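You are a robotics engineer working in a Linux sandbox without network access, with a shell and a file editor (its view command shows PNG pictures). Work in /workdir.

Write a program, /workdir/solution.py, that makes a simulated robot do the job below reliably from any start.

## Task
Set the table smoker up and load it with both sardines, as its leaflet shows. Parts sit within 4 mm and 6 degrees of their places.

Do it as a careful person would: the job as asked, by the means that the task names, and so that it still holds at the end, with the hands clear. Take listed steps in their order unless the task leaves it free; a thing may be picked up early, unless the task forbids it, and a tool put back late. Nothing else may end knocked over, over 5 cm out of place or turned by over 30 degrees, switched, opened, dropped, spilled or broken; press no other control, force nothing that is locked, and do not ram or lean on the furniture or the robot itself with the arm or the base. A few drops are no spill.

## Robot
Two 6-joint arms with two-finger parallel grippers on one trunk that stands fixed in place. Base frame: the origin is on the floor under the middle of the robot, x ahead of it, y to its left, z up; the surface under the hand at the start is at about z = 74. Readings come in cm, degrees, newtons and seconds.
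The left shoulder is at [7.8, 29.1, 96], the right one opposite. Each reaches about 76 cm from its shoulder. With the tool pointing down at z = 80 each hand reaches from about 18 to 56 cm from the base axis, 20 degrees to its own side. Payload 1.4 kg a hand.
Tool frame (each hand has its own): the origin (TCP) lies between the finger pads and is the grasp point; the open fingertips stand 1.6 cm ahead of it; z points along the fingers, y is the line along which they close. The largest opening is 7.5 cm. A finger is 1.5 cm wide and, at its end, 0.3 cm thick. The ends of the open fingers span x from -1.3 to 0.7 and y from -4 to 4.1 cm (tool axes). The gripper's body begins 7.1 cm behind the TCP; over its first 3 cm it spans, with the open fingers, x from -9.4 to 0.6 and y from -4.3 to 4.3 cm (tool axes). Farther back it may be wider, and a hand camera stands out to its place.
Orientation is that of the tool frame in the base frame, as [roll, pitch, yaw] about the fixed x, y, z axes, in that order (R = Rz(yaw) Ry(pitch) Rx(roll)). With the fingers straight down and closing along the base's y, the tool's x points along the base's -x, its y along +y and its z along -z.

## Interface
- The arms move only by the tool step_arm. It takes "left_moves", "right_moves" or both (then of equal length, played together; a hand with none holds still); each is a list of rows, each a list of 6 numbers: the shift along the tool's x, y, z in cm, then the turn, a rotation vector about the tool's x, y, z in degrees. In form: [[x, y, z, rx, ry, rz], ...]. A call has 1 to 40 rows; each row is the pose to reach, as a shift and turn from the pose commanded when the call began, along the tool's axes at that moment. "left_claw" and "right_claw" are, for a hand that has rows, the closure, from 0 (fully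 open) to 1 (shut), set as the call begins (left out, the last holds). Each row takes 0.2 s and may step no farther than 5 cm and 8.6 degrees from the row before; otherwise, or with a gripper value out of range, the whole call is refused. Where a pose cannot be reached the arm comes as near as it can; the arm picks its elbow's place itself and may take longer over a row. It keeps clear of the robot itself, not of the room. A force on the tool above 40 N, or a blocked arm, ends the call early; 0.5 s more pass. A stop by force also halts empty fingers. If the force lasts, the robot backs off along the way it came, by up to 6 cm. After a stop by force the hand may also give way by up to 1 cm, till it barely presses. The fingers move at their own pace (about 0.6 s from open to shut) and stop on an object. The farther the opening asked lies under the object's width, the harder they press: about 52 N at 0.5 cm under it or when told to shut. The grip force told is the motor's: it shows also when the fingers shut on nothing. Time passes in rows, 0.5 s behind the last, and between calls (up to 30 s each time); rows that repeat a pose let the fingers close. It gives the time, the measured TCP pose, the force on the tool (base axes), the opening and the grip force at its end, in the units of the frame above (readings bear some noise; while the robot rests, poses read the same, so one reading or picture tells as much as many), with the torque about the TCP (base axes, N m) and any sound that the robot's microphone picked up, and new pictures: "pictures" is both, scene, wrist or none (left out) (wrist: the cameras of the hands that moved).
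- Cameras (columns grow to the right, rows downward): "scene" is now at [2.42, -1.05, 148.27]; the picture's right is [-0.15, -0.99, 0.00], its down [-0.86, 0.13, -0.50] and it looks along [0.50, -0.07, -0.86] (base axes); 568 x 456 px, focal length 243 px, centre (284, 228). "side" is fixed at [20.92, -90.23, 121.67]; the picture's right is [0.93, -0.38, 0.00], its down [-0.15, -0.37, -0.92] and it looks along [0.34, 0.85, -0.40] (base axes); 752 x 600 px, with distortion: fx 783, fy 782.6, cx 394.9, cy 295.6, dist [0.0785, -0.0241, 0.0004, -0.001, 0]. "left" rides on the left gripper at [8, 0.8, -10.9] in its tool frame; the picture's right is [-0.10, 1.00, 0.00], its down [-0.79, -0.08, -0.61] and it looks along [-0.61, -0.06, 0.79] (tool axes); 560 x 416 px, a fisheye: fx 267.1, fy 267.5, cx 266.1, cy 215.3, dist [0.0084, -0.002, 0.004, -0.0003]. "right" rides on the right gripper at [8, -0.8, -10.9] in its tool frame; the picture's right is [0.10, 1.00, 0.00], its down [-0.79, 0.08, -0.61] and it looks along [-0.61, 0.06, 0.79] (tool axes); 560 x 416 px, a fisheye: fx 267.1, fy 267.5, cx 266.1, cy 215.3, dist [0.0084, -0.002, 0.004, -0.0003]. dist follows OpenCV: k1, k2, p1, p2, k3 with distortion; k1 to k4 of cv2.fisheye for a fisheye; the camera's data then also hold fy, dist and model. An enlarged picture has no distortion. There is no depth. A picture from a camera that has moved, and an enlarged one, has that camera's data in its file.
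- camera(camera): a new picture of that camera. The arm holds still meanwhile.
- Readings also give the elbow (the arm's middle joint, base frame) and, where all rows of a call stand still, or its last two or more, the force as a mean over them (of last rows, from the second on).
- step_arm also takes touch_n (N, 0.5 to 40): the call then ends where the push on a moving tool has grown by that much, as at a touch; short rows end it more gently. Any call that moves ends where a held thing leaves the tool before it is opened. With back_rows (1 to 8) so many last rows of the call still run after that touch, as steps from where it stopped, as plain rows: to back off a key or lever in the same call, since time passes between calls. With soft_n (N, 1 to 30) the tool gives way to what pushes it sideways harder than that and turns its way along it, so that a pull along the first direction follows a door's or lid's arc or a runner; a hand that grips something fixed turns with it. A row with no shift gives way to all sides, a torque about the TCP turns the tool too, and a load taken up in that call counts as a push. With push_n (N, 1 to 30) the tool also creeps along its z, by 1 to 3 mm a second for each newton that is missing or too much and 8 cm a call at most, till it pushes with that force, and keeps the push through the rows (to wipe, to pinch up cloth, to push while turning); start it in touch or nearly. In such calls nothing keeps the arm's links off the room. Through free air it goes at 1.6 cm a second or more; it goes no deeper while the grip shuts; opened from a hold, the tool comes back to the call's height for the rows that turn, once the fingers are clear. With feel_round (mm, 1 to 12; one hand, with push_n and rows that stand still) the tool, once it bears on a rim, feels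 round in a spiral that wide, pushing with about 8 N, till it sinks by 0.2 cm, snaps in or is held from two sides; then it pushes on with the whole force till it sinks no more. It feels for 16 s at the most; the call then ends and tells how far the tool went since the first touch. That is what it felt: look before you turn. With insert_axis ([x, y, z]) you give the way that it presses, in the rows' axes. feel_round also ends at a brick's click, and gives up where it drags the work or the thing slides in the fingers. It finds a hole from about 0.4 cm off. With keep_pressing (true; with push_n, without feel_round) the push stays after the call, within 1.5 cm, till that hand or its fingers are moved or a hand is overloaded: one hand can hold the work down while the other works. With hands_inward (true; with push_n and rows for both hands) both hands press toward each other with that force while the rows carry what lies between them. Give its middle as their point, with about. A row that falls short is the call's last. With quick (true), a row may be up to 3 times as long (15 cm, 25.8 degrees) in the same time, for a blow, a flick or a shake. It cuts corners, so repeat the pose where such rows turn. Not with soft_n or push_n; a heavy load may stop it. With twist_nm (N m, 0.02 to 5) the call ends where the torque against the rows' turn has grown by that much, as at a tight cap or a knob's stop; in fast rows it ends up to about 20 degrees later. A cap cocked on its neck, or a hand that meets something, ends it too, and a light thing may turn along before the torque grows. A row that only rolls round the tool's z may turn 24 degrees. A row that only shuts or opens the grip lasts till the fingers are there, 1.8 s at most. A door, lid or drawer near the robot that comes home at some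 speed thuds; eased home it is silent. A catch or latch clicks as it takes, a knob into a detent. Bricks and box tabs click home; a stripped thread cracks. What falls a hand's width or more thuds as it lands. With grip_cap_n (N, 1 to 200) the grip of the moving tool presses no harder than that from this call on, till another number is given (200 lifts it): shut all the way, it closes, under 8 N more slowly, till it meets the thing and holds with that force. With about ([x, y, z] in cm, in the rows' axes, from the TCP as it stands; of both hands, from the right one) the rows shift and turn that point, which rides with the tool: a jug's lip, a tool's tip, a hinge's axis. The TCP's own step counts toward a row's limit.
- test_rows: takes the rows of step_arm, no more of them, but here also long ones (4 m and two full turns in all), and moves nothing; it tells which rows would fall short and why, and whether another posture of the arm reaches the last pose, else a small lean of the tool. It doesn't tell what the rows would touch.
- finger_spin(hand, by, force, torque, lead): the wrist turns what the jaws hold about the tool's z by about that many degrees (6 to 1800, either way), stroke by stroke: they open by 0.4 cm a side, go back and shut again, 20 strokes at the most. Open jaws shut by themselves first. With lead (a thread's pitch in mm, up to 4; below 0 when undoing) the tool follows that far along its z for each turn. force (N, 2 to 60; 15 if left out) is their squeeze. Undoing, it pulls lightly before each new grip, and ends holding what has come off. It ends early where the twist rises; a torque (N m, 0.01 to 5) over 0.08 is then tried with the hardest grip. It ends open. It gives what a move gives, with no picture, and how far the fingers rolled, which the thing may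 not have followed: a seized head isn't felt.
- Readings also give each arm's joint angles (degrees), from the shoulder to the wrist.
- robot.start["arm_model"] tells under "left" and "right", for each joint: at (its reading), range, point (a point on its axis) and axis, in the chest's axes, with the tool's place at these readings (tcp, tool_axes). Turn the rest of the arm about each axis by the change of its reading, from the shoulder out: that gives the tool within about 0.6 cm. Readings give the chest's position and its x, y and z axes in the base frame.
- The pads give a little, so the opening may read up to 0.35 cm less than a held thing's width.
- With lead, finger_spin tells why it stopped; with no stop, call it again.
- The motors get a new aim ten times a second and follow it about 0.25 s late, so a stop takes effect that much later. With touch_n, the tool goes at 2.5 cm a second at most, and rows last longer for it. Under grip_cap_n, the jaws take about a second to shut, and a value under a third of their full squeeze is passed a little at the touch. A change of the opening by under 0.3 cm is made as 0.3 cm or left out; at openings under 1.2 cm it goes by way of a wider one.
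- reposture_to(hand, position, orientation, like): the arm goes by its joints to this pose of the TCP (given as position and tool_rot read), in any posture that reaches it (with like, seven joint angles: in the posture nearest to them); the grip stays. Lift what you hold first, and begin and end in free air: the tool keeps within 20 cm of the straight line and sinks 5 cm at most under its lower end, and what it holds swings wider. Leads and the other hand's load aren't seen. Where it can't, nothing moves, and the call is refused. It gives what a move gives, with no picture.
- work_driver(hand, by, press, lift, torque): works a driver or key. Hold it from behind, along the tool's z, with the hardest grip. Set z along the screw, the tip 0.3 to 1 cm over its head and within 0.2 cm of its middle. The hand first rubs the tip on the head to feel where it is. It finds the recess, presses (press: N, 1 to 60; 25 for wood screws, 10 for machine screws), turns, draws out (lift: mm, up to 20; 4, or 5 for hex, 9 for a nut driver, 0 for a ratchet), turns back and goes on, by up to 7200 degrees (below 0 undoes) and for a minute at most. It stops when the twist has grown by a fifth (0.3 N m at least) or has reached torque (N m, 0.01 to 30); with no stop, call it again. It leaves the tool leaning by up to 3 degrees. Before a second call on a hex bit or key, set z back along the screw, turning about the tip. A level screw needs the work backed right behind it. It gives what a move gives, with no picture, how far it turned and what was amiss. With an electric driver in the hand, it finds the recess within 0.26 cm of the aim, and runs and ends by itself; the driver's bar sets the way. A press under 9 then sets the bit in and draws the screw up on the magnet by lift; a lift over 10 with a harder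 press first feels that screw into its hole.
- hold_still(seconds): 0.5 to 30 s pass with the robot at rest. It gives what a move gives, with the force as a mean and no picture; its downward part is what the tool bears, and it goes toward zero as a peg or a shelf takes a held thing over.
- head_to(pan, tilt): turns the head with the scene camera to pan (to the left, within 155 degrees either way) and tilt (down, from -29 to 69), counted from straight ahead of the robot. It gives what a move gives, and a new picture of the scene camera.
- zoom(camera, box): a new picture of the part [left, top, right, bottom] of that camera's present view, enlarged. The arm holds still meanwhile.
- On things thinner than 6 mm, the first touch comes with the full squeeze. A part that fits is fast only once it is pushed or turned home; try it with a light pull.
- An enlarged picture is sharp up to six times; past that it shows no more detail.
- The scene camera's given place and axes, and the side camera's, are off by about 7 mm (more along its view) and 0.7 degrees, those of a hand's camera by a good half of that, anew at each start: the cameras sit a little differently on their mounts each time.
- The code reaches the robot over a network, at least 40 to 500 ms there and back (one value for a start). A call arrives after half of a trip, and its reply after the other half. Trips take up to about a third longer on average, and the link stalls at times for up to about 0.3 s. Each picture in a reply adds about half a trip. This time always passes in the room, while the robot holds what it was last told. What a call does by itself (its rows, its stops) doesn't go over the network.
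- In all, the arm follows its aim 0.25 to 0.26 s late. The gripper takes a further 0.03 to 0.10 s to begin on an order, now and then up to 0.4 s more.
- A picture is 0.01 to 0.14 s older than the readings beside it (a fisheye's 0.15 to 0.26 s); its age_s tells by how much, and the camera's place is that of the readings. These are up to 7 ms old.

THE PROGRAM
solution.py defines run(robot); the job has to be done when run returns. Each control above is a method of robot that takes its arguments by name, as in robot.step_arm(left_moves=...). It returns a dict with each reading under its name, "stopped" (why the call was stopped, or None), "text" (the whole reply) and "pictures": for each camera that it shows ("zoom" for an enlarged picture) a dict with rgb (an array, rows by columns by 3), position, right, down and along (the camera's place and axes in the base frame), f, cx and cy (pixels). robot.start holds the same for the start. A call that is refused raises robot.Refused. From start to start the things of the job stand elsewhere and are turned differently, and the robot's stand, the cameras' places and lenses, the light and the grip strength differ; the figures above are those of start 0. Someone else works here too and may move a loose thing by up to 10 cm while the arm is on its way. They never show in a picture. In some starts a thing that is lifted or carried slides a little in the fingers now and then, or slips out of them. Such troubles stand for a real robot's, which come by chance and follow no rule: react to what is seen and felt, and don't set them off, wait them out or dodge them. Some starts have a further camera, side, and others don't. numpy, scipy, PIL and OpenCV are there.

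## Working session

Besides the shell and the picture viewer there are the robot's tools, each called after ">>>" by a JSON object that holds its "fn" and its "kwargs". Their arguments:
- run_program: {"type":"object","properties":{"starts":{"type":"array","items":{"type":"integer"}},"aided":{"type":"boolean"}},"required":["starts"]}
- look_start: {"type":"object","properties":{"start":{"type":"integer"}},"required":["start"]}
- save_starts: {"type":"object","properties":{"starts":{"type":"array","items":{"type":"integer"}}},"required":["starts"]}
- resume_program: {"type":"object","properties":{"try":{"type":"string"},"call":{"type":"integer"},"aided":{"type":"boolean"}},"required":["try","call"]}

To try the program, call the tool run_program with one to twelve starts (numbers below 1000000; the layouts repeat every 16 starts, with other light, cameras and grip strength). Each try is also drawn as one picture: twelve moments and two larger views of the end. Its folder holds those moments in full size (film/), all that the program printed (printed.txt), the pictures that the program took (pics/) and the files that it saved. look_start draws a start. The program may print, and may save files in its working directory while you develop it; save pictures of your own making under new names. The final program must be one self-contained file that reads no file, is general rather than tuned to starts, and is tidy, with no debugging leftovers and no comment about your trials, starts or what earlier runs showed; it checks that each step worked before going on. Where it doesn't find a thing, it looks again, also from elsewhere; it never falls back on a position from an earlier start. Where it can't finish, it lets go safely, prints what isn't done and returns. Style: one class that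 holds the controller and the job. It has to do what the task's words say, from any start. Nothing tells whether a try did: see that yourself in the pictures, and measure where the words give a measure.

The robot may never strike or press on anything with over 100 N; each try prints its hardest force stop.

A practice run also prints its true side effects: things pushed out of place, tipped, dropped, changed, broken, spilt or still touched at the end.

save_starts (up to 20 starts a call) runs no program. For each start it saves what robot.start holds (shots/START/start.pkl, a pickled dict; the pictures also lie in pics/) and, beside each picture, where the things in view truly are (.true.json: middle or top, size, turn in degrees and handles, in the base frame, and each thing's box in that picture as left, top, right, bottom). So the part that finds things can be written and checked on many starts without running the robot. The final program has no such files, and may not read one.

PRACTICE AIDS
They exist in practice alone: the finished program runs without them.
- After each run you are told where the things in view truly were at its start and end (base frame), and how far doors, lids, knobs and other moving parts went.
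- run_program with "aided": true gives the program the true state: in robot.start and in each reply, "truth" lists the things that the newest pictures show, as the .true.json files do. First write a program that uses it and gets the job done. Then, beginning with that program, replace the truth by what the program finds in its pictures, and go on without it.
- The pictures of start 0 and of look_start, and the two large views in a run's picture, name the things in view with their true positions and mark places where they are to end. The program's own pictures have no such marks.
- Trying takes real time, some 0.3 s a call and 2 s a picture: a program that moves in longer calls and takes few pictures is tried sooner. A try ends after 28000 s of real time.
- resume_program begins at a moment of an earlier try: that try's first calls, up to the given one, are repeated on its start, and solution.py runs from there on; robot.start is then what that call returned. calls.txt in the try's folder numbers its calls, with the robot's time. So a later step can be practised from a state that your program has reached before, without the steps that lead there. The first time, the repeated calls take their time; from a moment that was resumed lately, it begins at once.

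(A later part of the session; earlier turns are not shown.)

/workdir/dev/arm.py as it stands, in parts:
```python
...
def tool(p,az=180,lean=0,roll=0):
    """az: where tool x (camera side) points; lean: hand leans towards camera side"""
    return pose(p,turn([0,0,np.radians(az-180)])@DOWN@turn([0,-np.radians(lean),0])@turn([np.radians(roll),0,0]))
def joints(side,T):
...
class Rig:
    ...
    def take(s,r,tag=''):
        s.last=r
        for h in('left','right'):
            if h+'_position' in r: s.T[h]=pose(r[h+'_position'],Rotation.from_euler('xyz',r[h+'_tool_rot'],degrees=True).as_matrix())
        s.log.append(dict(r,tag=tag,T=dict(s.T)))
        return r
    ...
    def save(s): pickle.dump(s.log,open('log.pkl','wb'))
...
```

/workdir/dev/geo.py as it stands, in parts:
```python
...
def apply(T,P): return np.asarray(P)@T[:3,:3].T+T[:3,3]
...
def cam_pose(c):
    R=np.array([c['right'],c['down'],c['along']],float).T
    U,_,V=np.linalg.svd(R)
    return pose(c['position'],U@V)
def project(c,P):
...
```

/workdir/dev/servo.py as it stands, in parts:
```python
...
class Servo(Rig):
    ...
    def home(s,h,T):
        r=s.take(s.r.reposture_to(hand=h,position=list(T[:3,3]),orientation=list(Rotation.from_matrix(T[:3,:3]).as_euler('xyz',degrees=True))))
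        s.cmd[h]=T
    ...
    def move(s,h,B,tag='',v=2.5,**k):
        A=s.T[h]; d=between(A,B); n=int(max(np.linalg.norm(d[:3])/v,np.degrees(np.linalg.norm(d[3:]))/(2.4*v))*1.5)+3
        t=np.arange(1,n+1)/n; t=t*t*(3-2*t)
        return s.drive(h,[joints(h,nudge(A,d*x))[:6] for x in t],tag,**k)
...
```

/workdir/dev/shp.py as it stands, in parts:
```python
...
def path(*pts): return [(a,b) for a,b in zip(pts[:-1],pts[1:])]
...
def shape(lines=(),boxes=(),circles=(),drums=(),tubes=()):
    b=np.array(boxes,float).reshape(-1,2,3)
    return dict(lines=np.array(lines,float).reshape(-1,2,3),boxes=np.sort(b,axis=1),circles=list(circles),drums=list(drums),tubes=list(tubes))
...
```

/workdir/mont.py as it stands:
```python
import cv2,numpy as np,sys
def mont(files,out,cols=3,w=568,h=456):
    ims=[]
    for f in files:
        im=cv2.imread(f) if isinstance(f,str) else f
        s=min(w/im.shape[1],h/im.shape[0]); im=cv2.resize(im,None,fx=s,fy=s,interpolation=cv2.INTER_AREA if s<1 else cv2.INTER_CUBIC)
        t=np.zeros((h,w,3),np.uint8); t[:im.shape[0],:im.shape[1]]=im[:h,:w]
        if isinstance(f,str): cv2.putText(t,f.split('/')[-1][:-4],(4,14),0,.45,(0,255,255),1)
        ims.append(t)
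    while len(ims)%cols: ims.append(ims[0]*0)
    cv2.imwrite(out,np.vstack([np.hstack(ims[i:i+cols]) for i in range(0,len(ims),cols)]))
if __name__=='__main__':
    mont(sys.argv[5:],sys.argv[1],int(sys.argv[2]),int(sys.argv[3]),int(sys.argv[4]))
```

```bash
cd /workdir; head -22 runs/005_start0/printed.txt | cut -c1-150; ls runs/005_start0/pics | grep png | tr '\n' ' '; P=runs/005_start0/pics; python3 mont.py v/a.png 3 560 420 $(ls $P/*right.png | tail -4) $(ls $P/*side.png | tail -2)
```

```text
over    mv [  1.2  28.6 -32.2 -11.6  -0.  -10.6] qerr [-0.1   0.22 -0.87  0.42  0.1  -0.11] err [ 0.16 -0.01  0.22] [ 0.1 -0.2  0. ]  7.5 0.1
trim    mv [0.  0.  0.  0.3 0.2 0.1] qerr [ 0.12  0.08 -0.02  0.1   0.12  0.26] err [-0.12  0.13 -0.07] [ 0.1  0.2 -0.1]  7.5 0.0
        -> left [-0.12  0.12  0.12] [ 0.3  0.5 -0.1]
trim    mv [ 0.   0.   0.   0.  -0.5 -0.3] qerr [ 0.04 -0.05  0.12 -0.06 -0.34  0.13] err [ 0.01 -0.05 -0.01] [-0.2 -0.1 -0.2]  7.5 0.0
        -> left [-0.03 -0.08  0.11] [-0.4  0.1 -0.2]
trim    mv [ 0.   0.   0.   0.   0.2 -0.1] qerr [ 0.11 -0.08  0.1  -0.03 -0.08 -0.22] err [-0.04  0.05  0.02] [-0.1 -0.1  0.3]  7.5 0.0
        -> left [-0.1   0.02  0.13] [-0.4  0.1  0.3]
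over    mv [ -0.2   0.9  10.1 -11.2   0.3   0.2] qerr [-0.1  -0.35  0.21 -0.08 -0.   -0.11] err [ 0.07 -0.09  0.22] [ 0.1 -0.2 -0. ]  7.5 0.1
trim    mv [0.  0.  0.  0.  0.3 0.1] qerr [-0.01  0.04 -0.02 -0.03 -0.32 -0.13] err [ 0.06 -0.09 -0.03] [-0.3 -0.2 -0. ]  7.5 0.1
        -> left [ 0.08 -0.09  0.19] [ 0.1 -0.2 -0. ]
trim    mv [0.  0.  0.  0.  0.3 0.1] qerr [-0.06  0.3   0.1  -0.1   0.47  0.09] err [-0.11  0.05 -0.32] [0.3 0.5 0. ]  7.5 0.1
        -> left [-0.08  0.05 -0.13] [0.7 0.4 0. ]
trim    mv [ 0.   0.   0.   0.  -0.3  0. ] qerr [ 0.01 -0.08  0.21 -0.14  0.07  0.1 ] err [-0.04  0.02 -0.03] [ 0.1  0.  -0.1]  7.5 0.1
        -> left [-0.08 -0.01 -0.16] [ 0.5  0.3 -0.1]
over    mv [ 0.2  2.   2.8 -4.9 -0.6 -0.2] qerr [ 0.21  0.1  -0.09 -0.13  0.04 -0.19] err [-0.02  0.2  -0.03] [ 0.  -0.1  0.4]  7.5 0.0
trim    mv [ 0.   0.   0.   0.  -0.7  0.2] qerr [ 0.02  0.12  0.1  -0.12  0.03 -0.05] err [-0.04  0.   -0.15] [-0.   0.1  0.1]  7.5 0.0
        -> left [ 0.02  0.04 -0.18] [-0.5 -0.3  0.1]
        -> left [ 0.02  0.04 -0.18] [-0.5 -0.3  0.1]
        -> left [ 0.02  0.04 -0.18] [-0.5 -0.3  0.1]
down    mv [-0.2  2.4  2.  -4.4  0.6  0.1] qerr [-0.02  0.22 -0.27 -0.17 -0.41  0.15] err [ 0.19 -0.05 -0.05] [-0.2 -0.3 -0.3]  7.5 0.0
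trim    mv [ 0.   0.   0.   0.3  0.5 -0.1] qerr [-0.01  0.22 -0.21 -0.04 -0.37  0.14] err [ 0.1  -0.07 -0.09] [-0.2 -0.2 -0.3]  7.5 0.0
        -> left [ 0.11 -0.07 -0.17] [-0.2 -0.  -0.3]
000_left.png 000_right.png 000_scene.png 000_side.png 017_right.png 019_right.png 023_side.png 025_right.png 025_scene.png 027_right.png 
```

View /workdir/v/a.png

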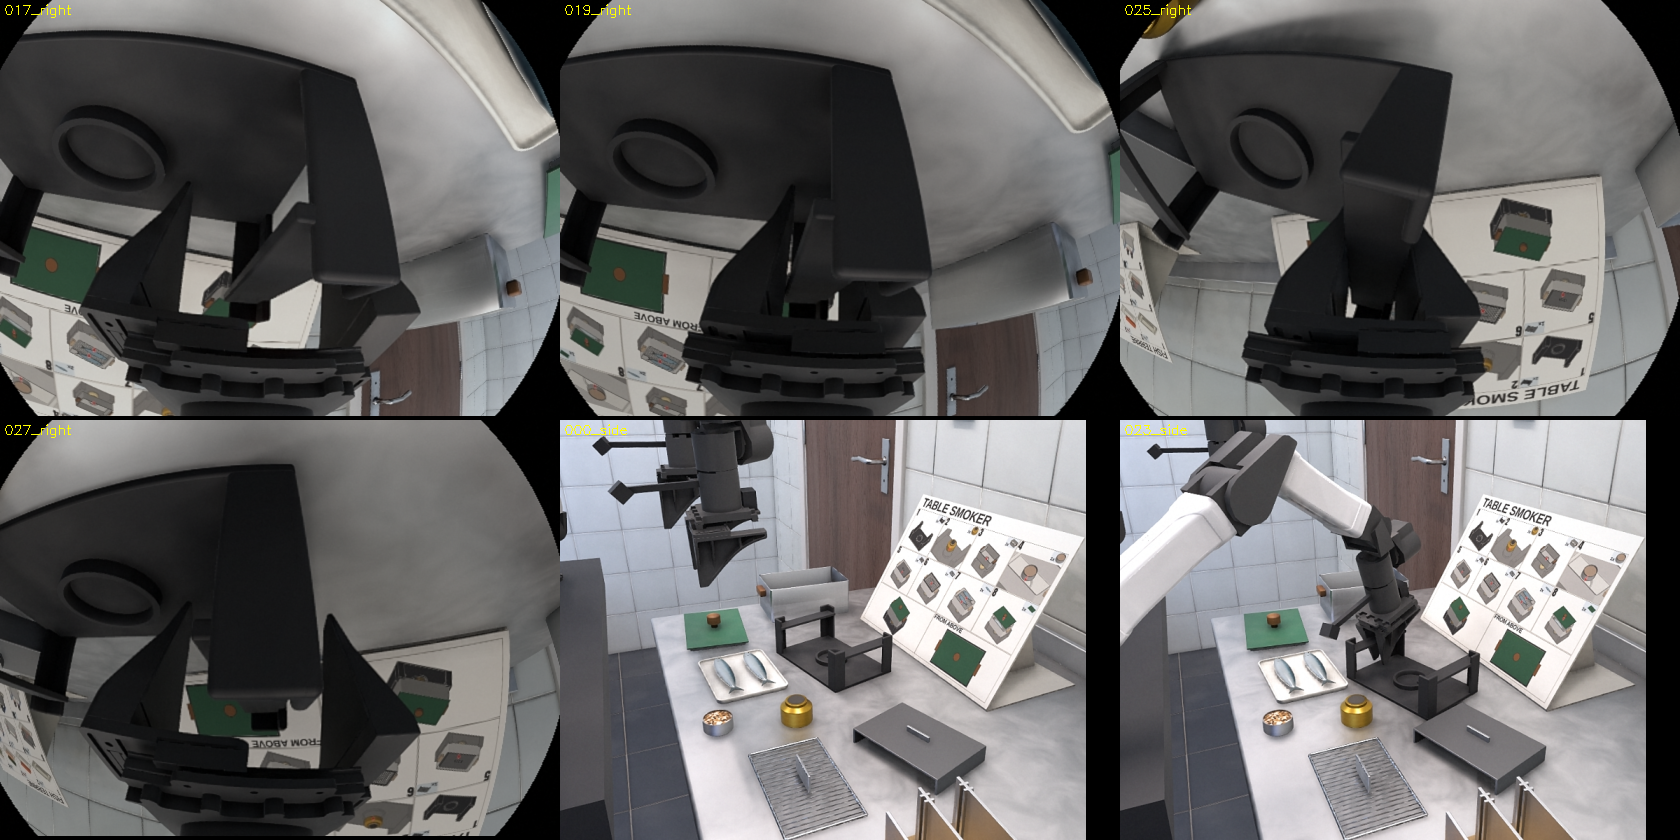

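```bash
cd /workdir; cat > solution.py <<'E'
import sys; sys.path.insert(0,'/workdir/dev')
from servo import *
np.set_printoptions(linewidth=220,suppress=True)
def run(robot):
    g=Servo(robot); h='right'
    g.home('left',tool((28,38,97),180))
    g.home(h,tool((28,-38,97),180))
    print([t for t in g.take(robot.camera(camera='scene'))['truth'] if 'leaf' in t['name']])
    g.take(robot.zoom(camera='side',box=[535,215,615,295]),'leafside')
    g.take(robot.zoom(camera='scene',box=[272,118,302,144]),'leafscene')
    g.move(h,tool((45,-18,92),0,0)@np.eye(4) if 0 else tool((45,-18,94),190,10),'a')
    T=tool((56,-12,94),190,75); print(joints(h,T))
    g.move(h,tool((50,-12,97),190,40),'a')
    g.move(h,T,'a',pictures='wrist')
    for box in([180,120,380,300],[200,200,340,330]): g.take(robot.zoom(camera='right',box=box),'leafhand')
    g.move(h,tool((45,-18,94),190,10),'a')
    side=robot.start['pictures']['side']
    for az,claw in((248,.6),(248,1)):
        g.move(h,tool((40,-15,88),az,-20),'grip',right_claw=claw,pictures='wrist')
        u=project(side,apply(inv(cam_pose(side))@g.T[h],(0,0,-2)))
        g.take(robot.zoom(camera='side',box=[int(u[0]-62),int(u[1]-50),int(u[0]+62),int(u[1]+50)]),'gripside')
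        g.take(robot.zoom(camera='right',box=[130,160,400,360]),'griphand')
    g.save()
E
```

```text
(no output)
```

>>> {"fn": "run_program", "kwargs": {"starts": [0], "aided": true}}

```text
start 0: the program ran to its end; ended at 27 s after 17 calls; force stops 0; side effects: none; picture: runs/006_start0/film.png
truly, at the start (base frame, cm): smoker stand middle [54.5, -3.7, 77.7], turned 105.0 degrees; spirit burner middle [42.4, -20.0, 75.8], turned -109.0 degrees; smoke pan middle [58.3, 24.1, 77.9], turned -1.0 degrees; wood chip cup middle [30.6, -17.7, 75.0], turned -75.0 degrees; drip plate middle [55.8, -34.2, 75.7], turned -70.0 degrees; wire rack middle [38.6, -34.7, 75.5], turned 91.0 degrees; sardine middle [34.7, -3.1, 75.2], turned -87.0 degrees; sardine middle [40.3, -2.8, 75.2], turned -87.0 degrees; smoker lid middle [36.6, 19.3, 75.9], turned -96.0 degrees; sardine tray middle [37.5, -2.9, 74.4], turned -87.0 degrees
truly, at the end (base frame, cm): smoker stand middle [54.5, -3.7, 77.7], turned 105.0 degrees; spirit burner middle [42.4, -20.0, 75.8], turned -109.0 degrees; smoke pan middle [58.3, 24.1, 77.9], turned -1.0 degrees; wood chip cup middle [30.6, -17.7, 75.0], turned -75.0 degrees; drip plate middle [55.8, -34.2, 75.7], turned -70.0 degrees; wire rack middle [38.6, -34.7, 75.5], turned 91.0 degrees; sardine middle [34.7, -3.1, 75.2], turned -87.0 degrees; sardine middle [40.3, -2.8, 75.2], turned -87.0 degrees; smoker lid middle [36.6, 19.3, 75.9], turned -96.0 degrees; sardine tray middle [37.5, -2.9, 74.4], turned -87.0 degrees; table smoker leaflet middle [78.9, -7.6, 87.3], turned -85.0 degrees; wall clamp middle [37.4, -53.3, 76.5], turned 0.0 degrees; end wall middle [42.2, -54.0, 78.5], turned -90.0 degrees
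[]
a       mv [ 33.2  29.7 -32.6  -7.2  -1.   20.2] qerr [-0.    0.93 -1.69  1.2  -0.3   0.3 ] err [ 0.19 -0.01  0.11] [-0.4  0.3 -0.4]  7.5 0.1
[ 23.56614515  21.98170029 120.93538679 -37.50677154 -13.09551457   3.57365529  30.64867455]
a       mv [  7.6 -13.1  19.6 -36.1  -7.7   4.1] qerr [-0.09 -0.25  0.24 -0.19  0.49 -0.17] err [-0.05  0.04  0.07] [ 0.3 -0.   0.4]  7.5 0.0
a       mv [ -0.8   2.9  30.3 -68.5  -4.4  -7.4] qerr [ 0.1  -0.41  0.24 -0.   -0.64 -0.24] err [-0.08 -0.15  0.2 ] [-0.3 -0.3 -0.5]  7.5 0.0
a       mv [ -6.8   9.9 -48.7 103.6  12.5   3.4] qerr [-0.07  0.04  0.34 -0.42  0.33 -0.17] err [ 0.02  0.04 -0.18] [0.3 0.1 0.2]  7.5 0.1
grip    mv [ 15.8  17.6  -8.9  17.8 -10.6 -40.3] qerr [ 0.08 -0.23  0.09 -0.01  0.49  0.32] err [-0.13  0.16  0.07] [ 0.4  0.  -0.4]  3.0 0.1
grip    mv [-0.1  0.2 -0.1  0.  -0.5 -0.3] qerr [-0.14 -0.13 -0.02  0.   -0.04 -0.07] err [ 0.07 -0.08  0.09] [ 0.1 -0.1 -0.1]  0.0 39.8
```

```bash
cd /workdir; P=$(ls -d runs/006*)/pics; python3 mont.py v/a.png 4 470 400 $(ls $P/*zoom.png)
```

```text
(no output)
```

View /workdir/v/a.png

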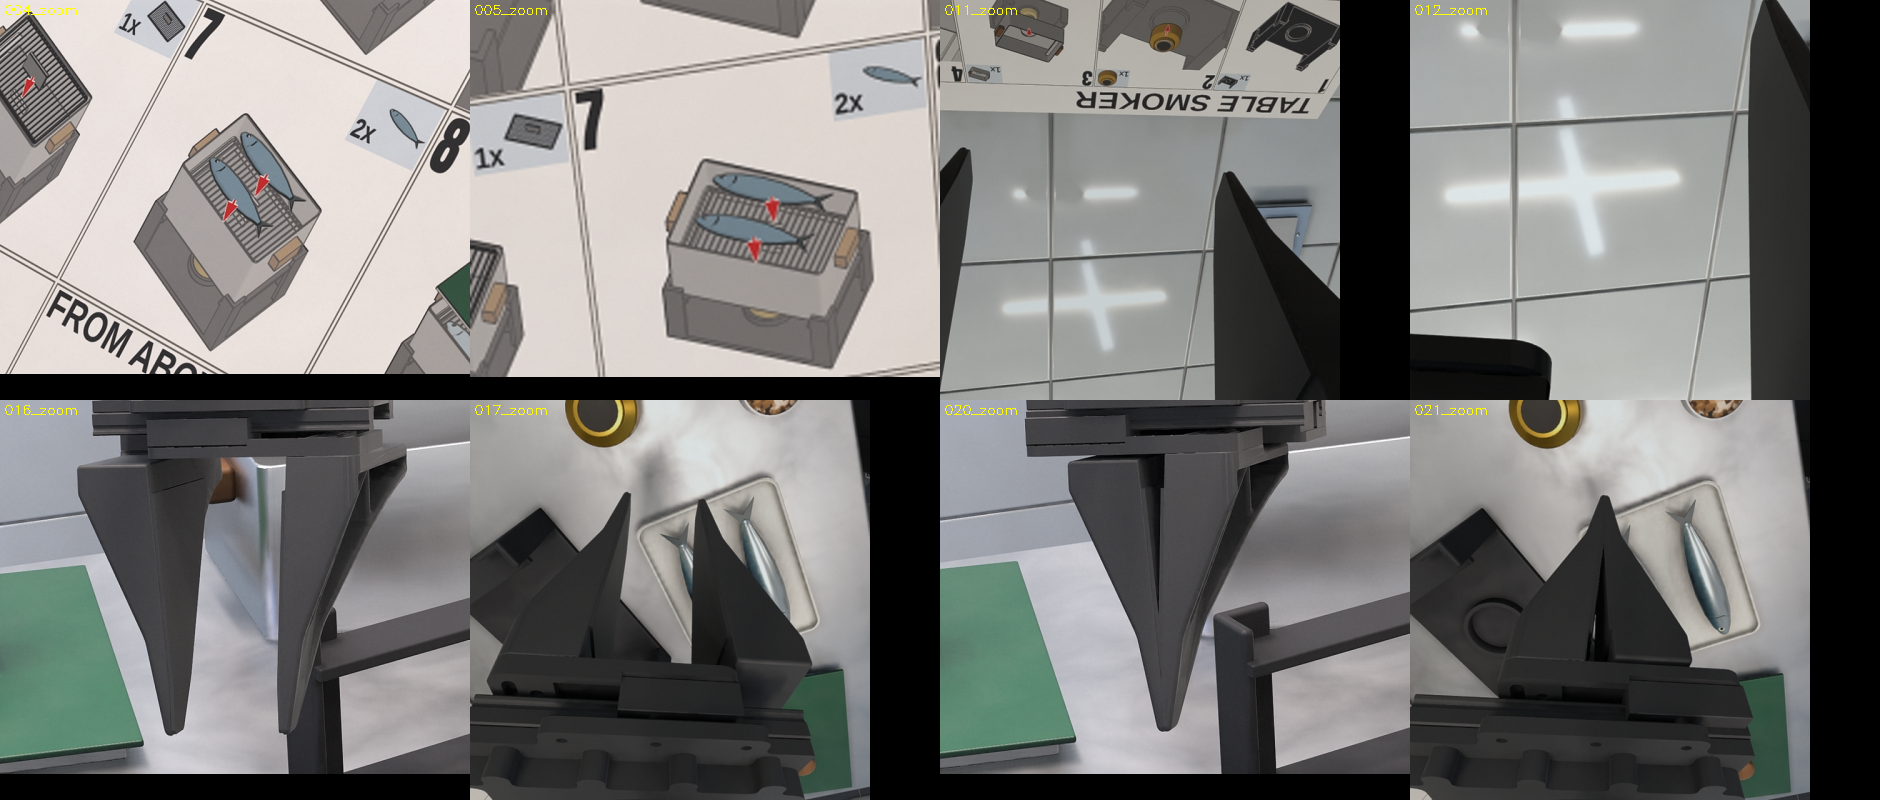

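```bash
cd /workdir; python3 -c "
import cv2,numpy as np
im=cv2.imread('runs/006_start0/pics/004_zoom.png'); print(im.shape)
k=im.shape[1]/470
src=np.float32([[183,7],[432,110],[330,395],[60,283]])*k
im2=cv2.imread('runs/006_start0/pics/005_zoom.png'); print(im2.shape)
cv2.imwrite('v/a.png',cv2.resize(im2[175:456,225:505],None,fx=3.5,fy=3.5,interpolation=cv2.INTER_CUBIC))
"
```

```text
(599, 752, 3)
(456, 568, 3)
```

View /workdir/v/a.png

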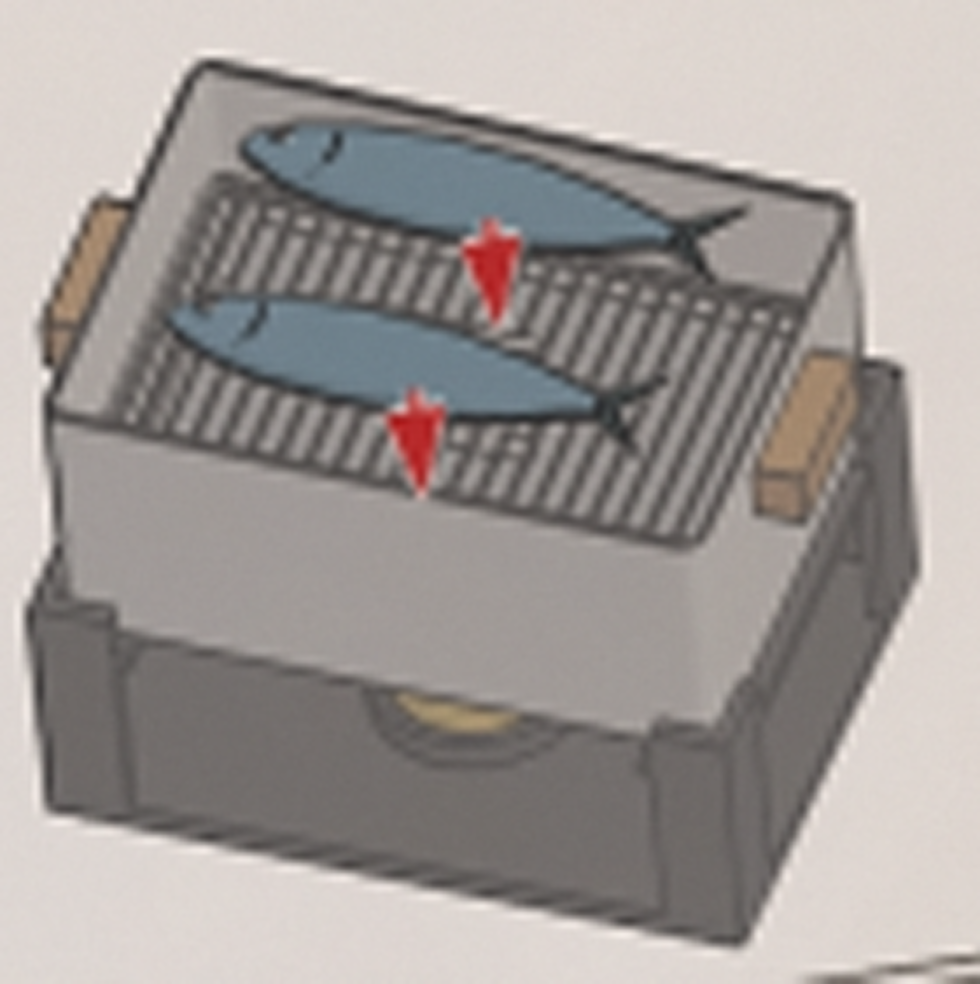

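```bash
cd /workdir; ls -la . dev runs shots | head -120; wc -l dev/*.py
```

```text
.:
total 44
drwxr-xr-x  8 agent agent 4096 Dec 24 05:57 .
drwxr-xr-x 22 root  root  4096 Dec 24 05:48 ..
drwxr-xr-x  3 agent agent 4096 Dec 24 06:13 dev
-rw-r--r--  1 agent agent  726 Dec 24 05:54 mont.py
drwxr-xr-x  2 agent agent 4096 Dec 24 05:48 pics
drwxr-xr-x  7 agent agent 4096 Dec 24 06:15 runs
drwxr-xr-x 18 agent agent 4096 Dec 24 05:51 shots
-rw-r--r--  1 agent agent 1269 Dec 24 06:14 solution.py
drwxr-xr-x  3 agent agent 4096 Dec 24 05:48 start0
-rw-r--r--  1 agent agent  886 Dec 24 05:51 truth.py
drwxr-xr-x  2 agent agent 4096 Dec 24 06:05 v

dev:
total 84
drwxr-xr-x 3 agent agent 4096 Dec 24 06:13 .
drwxr-xr-x 8 agent agent 4096 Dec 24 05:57 ..
drwxr-xr-x 2 agent agent 4096 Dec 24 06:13 __pycache__
-rw-r--r-- 1 agent agent  530 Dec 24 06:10 an1.py
-rw-r--r-- 1 agent agent 3055 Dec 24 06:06 arm.py
-rw-r--r-- 1 agent agent 2265 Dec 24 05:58 calib0.py
-rw-r--r-- 1 agent agent  442 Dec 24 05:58 cams0.pkl
-rw-r--r-- 1 agent agent 2615 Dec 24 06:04 dims.py
-rw-r--r-- 1 agent agent 5409 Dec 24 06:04 fit.py
-rw-r--r-- 1 agent agent 1880 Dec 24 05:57 geo.py
-rw-r--r-- 1 agent agent 9877 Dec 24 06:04 loc0.pkl
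-rw-r--r-- 1 agent agent 1102 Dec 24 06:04 loc0.py
-rw-r--r-- 1 agent agent 4940 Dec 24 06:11 reach.py
-rw-r--r-- 1 agent agent 2257 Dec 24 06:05 rect.py
-rw-r--r-- 1 agent agent 3033 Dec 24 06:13 servo.py
-rw-r--r-- 1 agent agent 6627 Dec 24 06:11 shp.py

runs:
total 28
drwxr-xr-x 7 agent agent 4096 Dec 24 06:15 .
drwxr-xr-x 8 agent agent 4096 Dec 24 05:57 ..
drwxr-xr-x 4 agent agent 4096 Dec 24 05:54 002_start0
drwxr-xr-x 4 agent agent 4096 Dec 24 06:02 003_start0
drwxr-xr-x 4 agent agent 4096 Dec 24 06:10 004_start0
drwxr-xr-x 4 agent agent 4096 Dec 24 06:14 005_start0
drwxr-xr-x 4 agent agent 4096 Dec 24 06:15 006_start0

shots:
total 72
drwxr-xr-x 18 agent agent 4096 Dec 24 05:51 .
drwxr-xr-x  8 agent agent 4096 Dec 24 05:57 ..
drwxr-xr-x  3 agent agent 4096 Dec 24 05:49 0
drwxr-xr-x  3 agent agent 4096 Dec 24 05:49 1
drwxr-xr-x  3 agent agent 4096 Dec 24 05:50 10
drwxr-xr-x  3 agent agent 4096 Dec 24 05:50 11
drwxr-xr-x  3 agent agent 4096 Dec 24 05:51 12
drwxr-xr-x  3 agent agent 4096 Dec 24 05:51 13
drwxr-xr-x  3 agent agent 4096 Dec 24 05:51 14
drwxr-xr-x  3 agent agent 4096 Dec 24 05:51 15
drwxr-xr-x  3 agent agent 4096 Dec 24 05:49 2
drwxr-xr-x  3 agent agent 4096 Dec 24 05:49 3
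drwxr-xr-x  3 agent agent 4096 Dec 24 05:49 4
drwxr-xr-x  3 agent agent 4096 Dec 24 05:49 5
drwxr-xr-x  3 agent agent 4096 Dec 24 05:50 6
drwxr-xr-x  3 agent agent 4096 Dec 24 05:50 7
drwxr-xr-x  3 agent agent 4096 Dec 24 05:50 8
drwxr-xr-x  3 agent agent 4096 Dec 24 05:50 9
   12 dev/an1.py
   53 dev/arm.py
   39 dev/calib0.py
   40 dev/dims.py
  101 dev/fit.py
   43 dev/geo.py
   22 dev/loc0.py
   92 dev/reach.py
   32 dev/rect.py
   50 dev/servo.py
   99 dev/shp.py
  583 total
```

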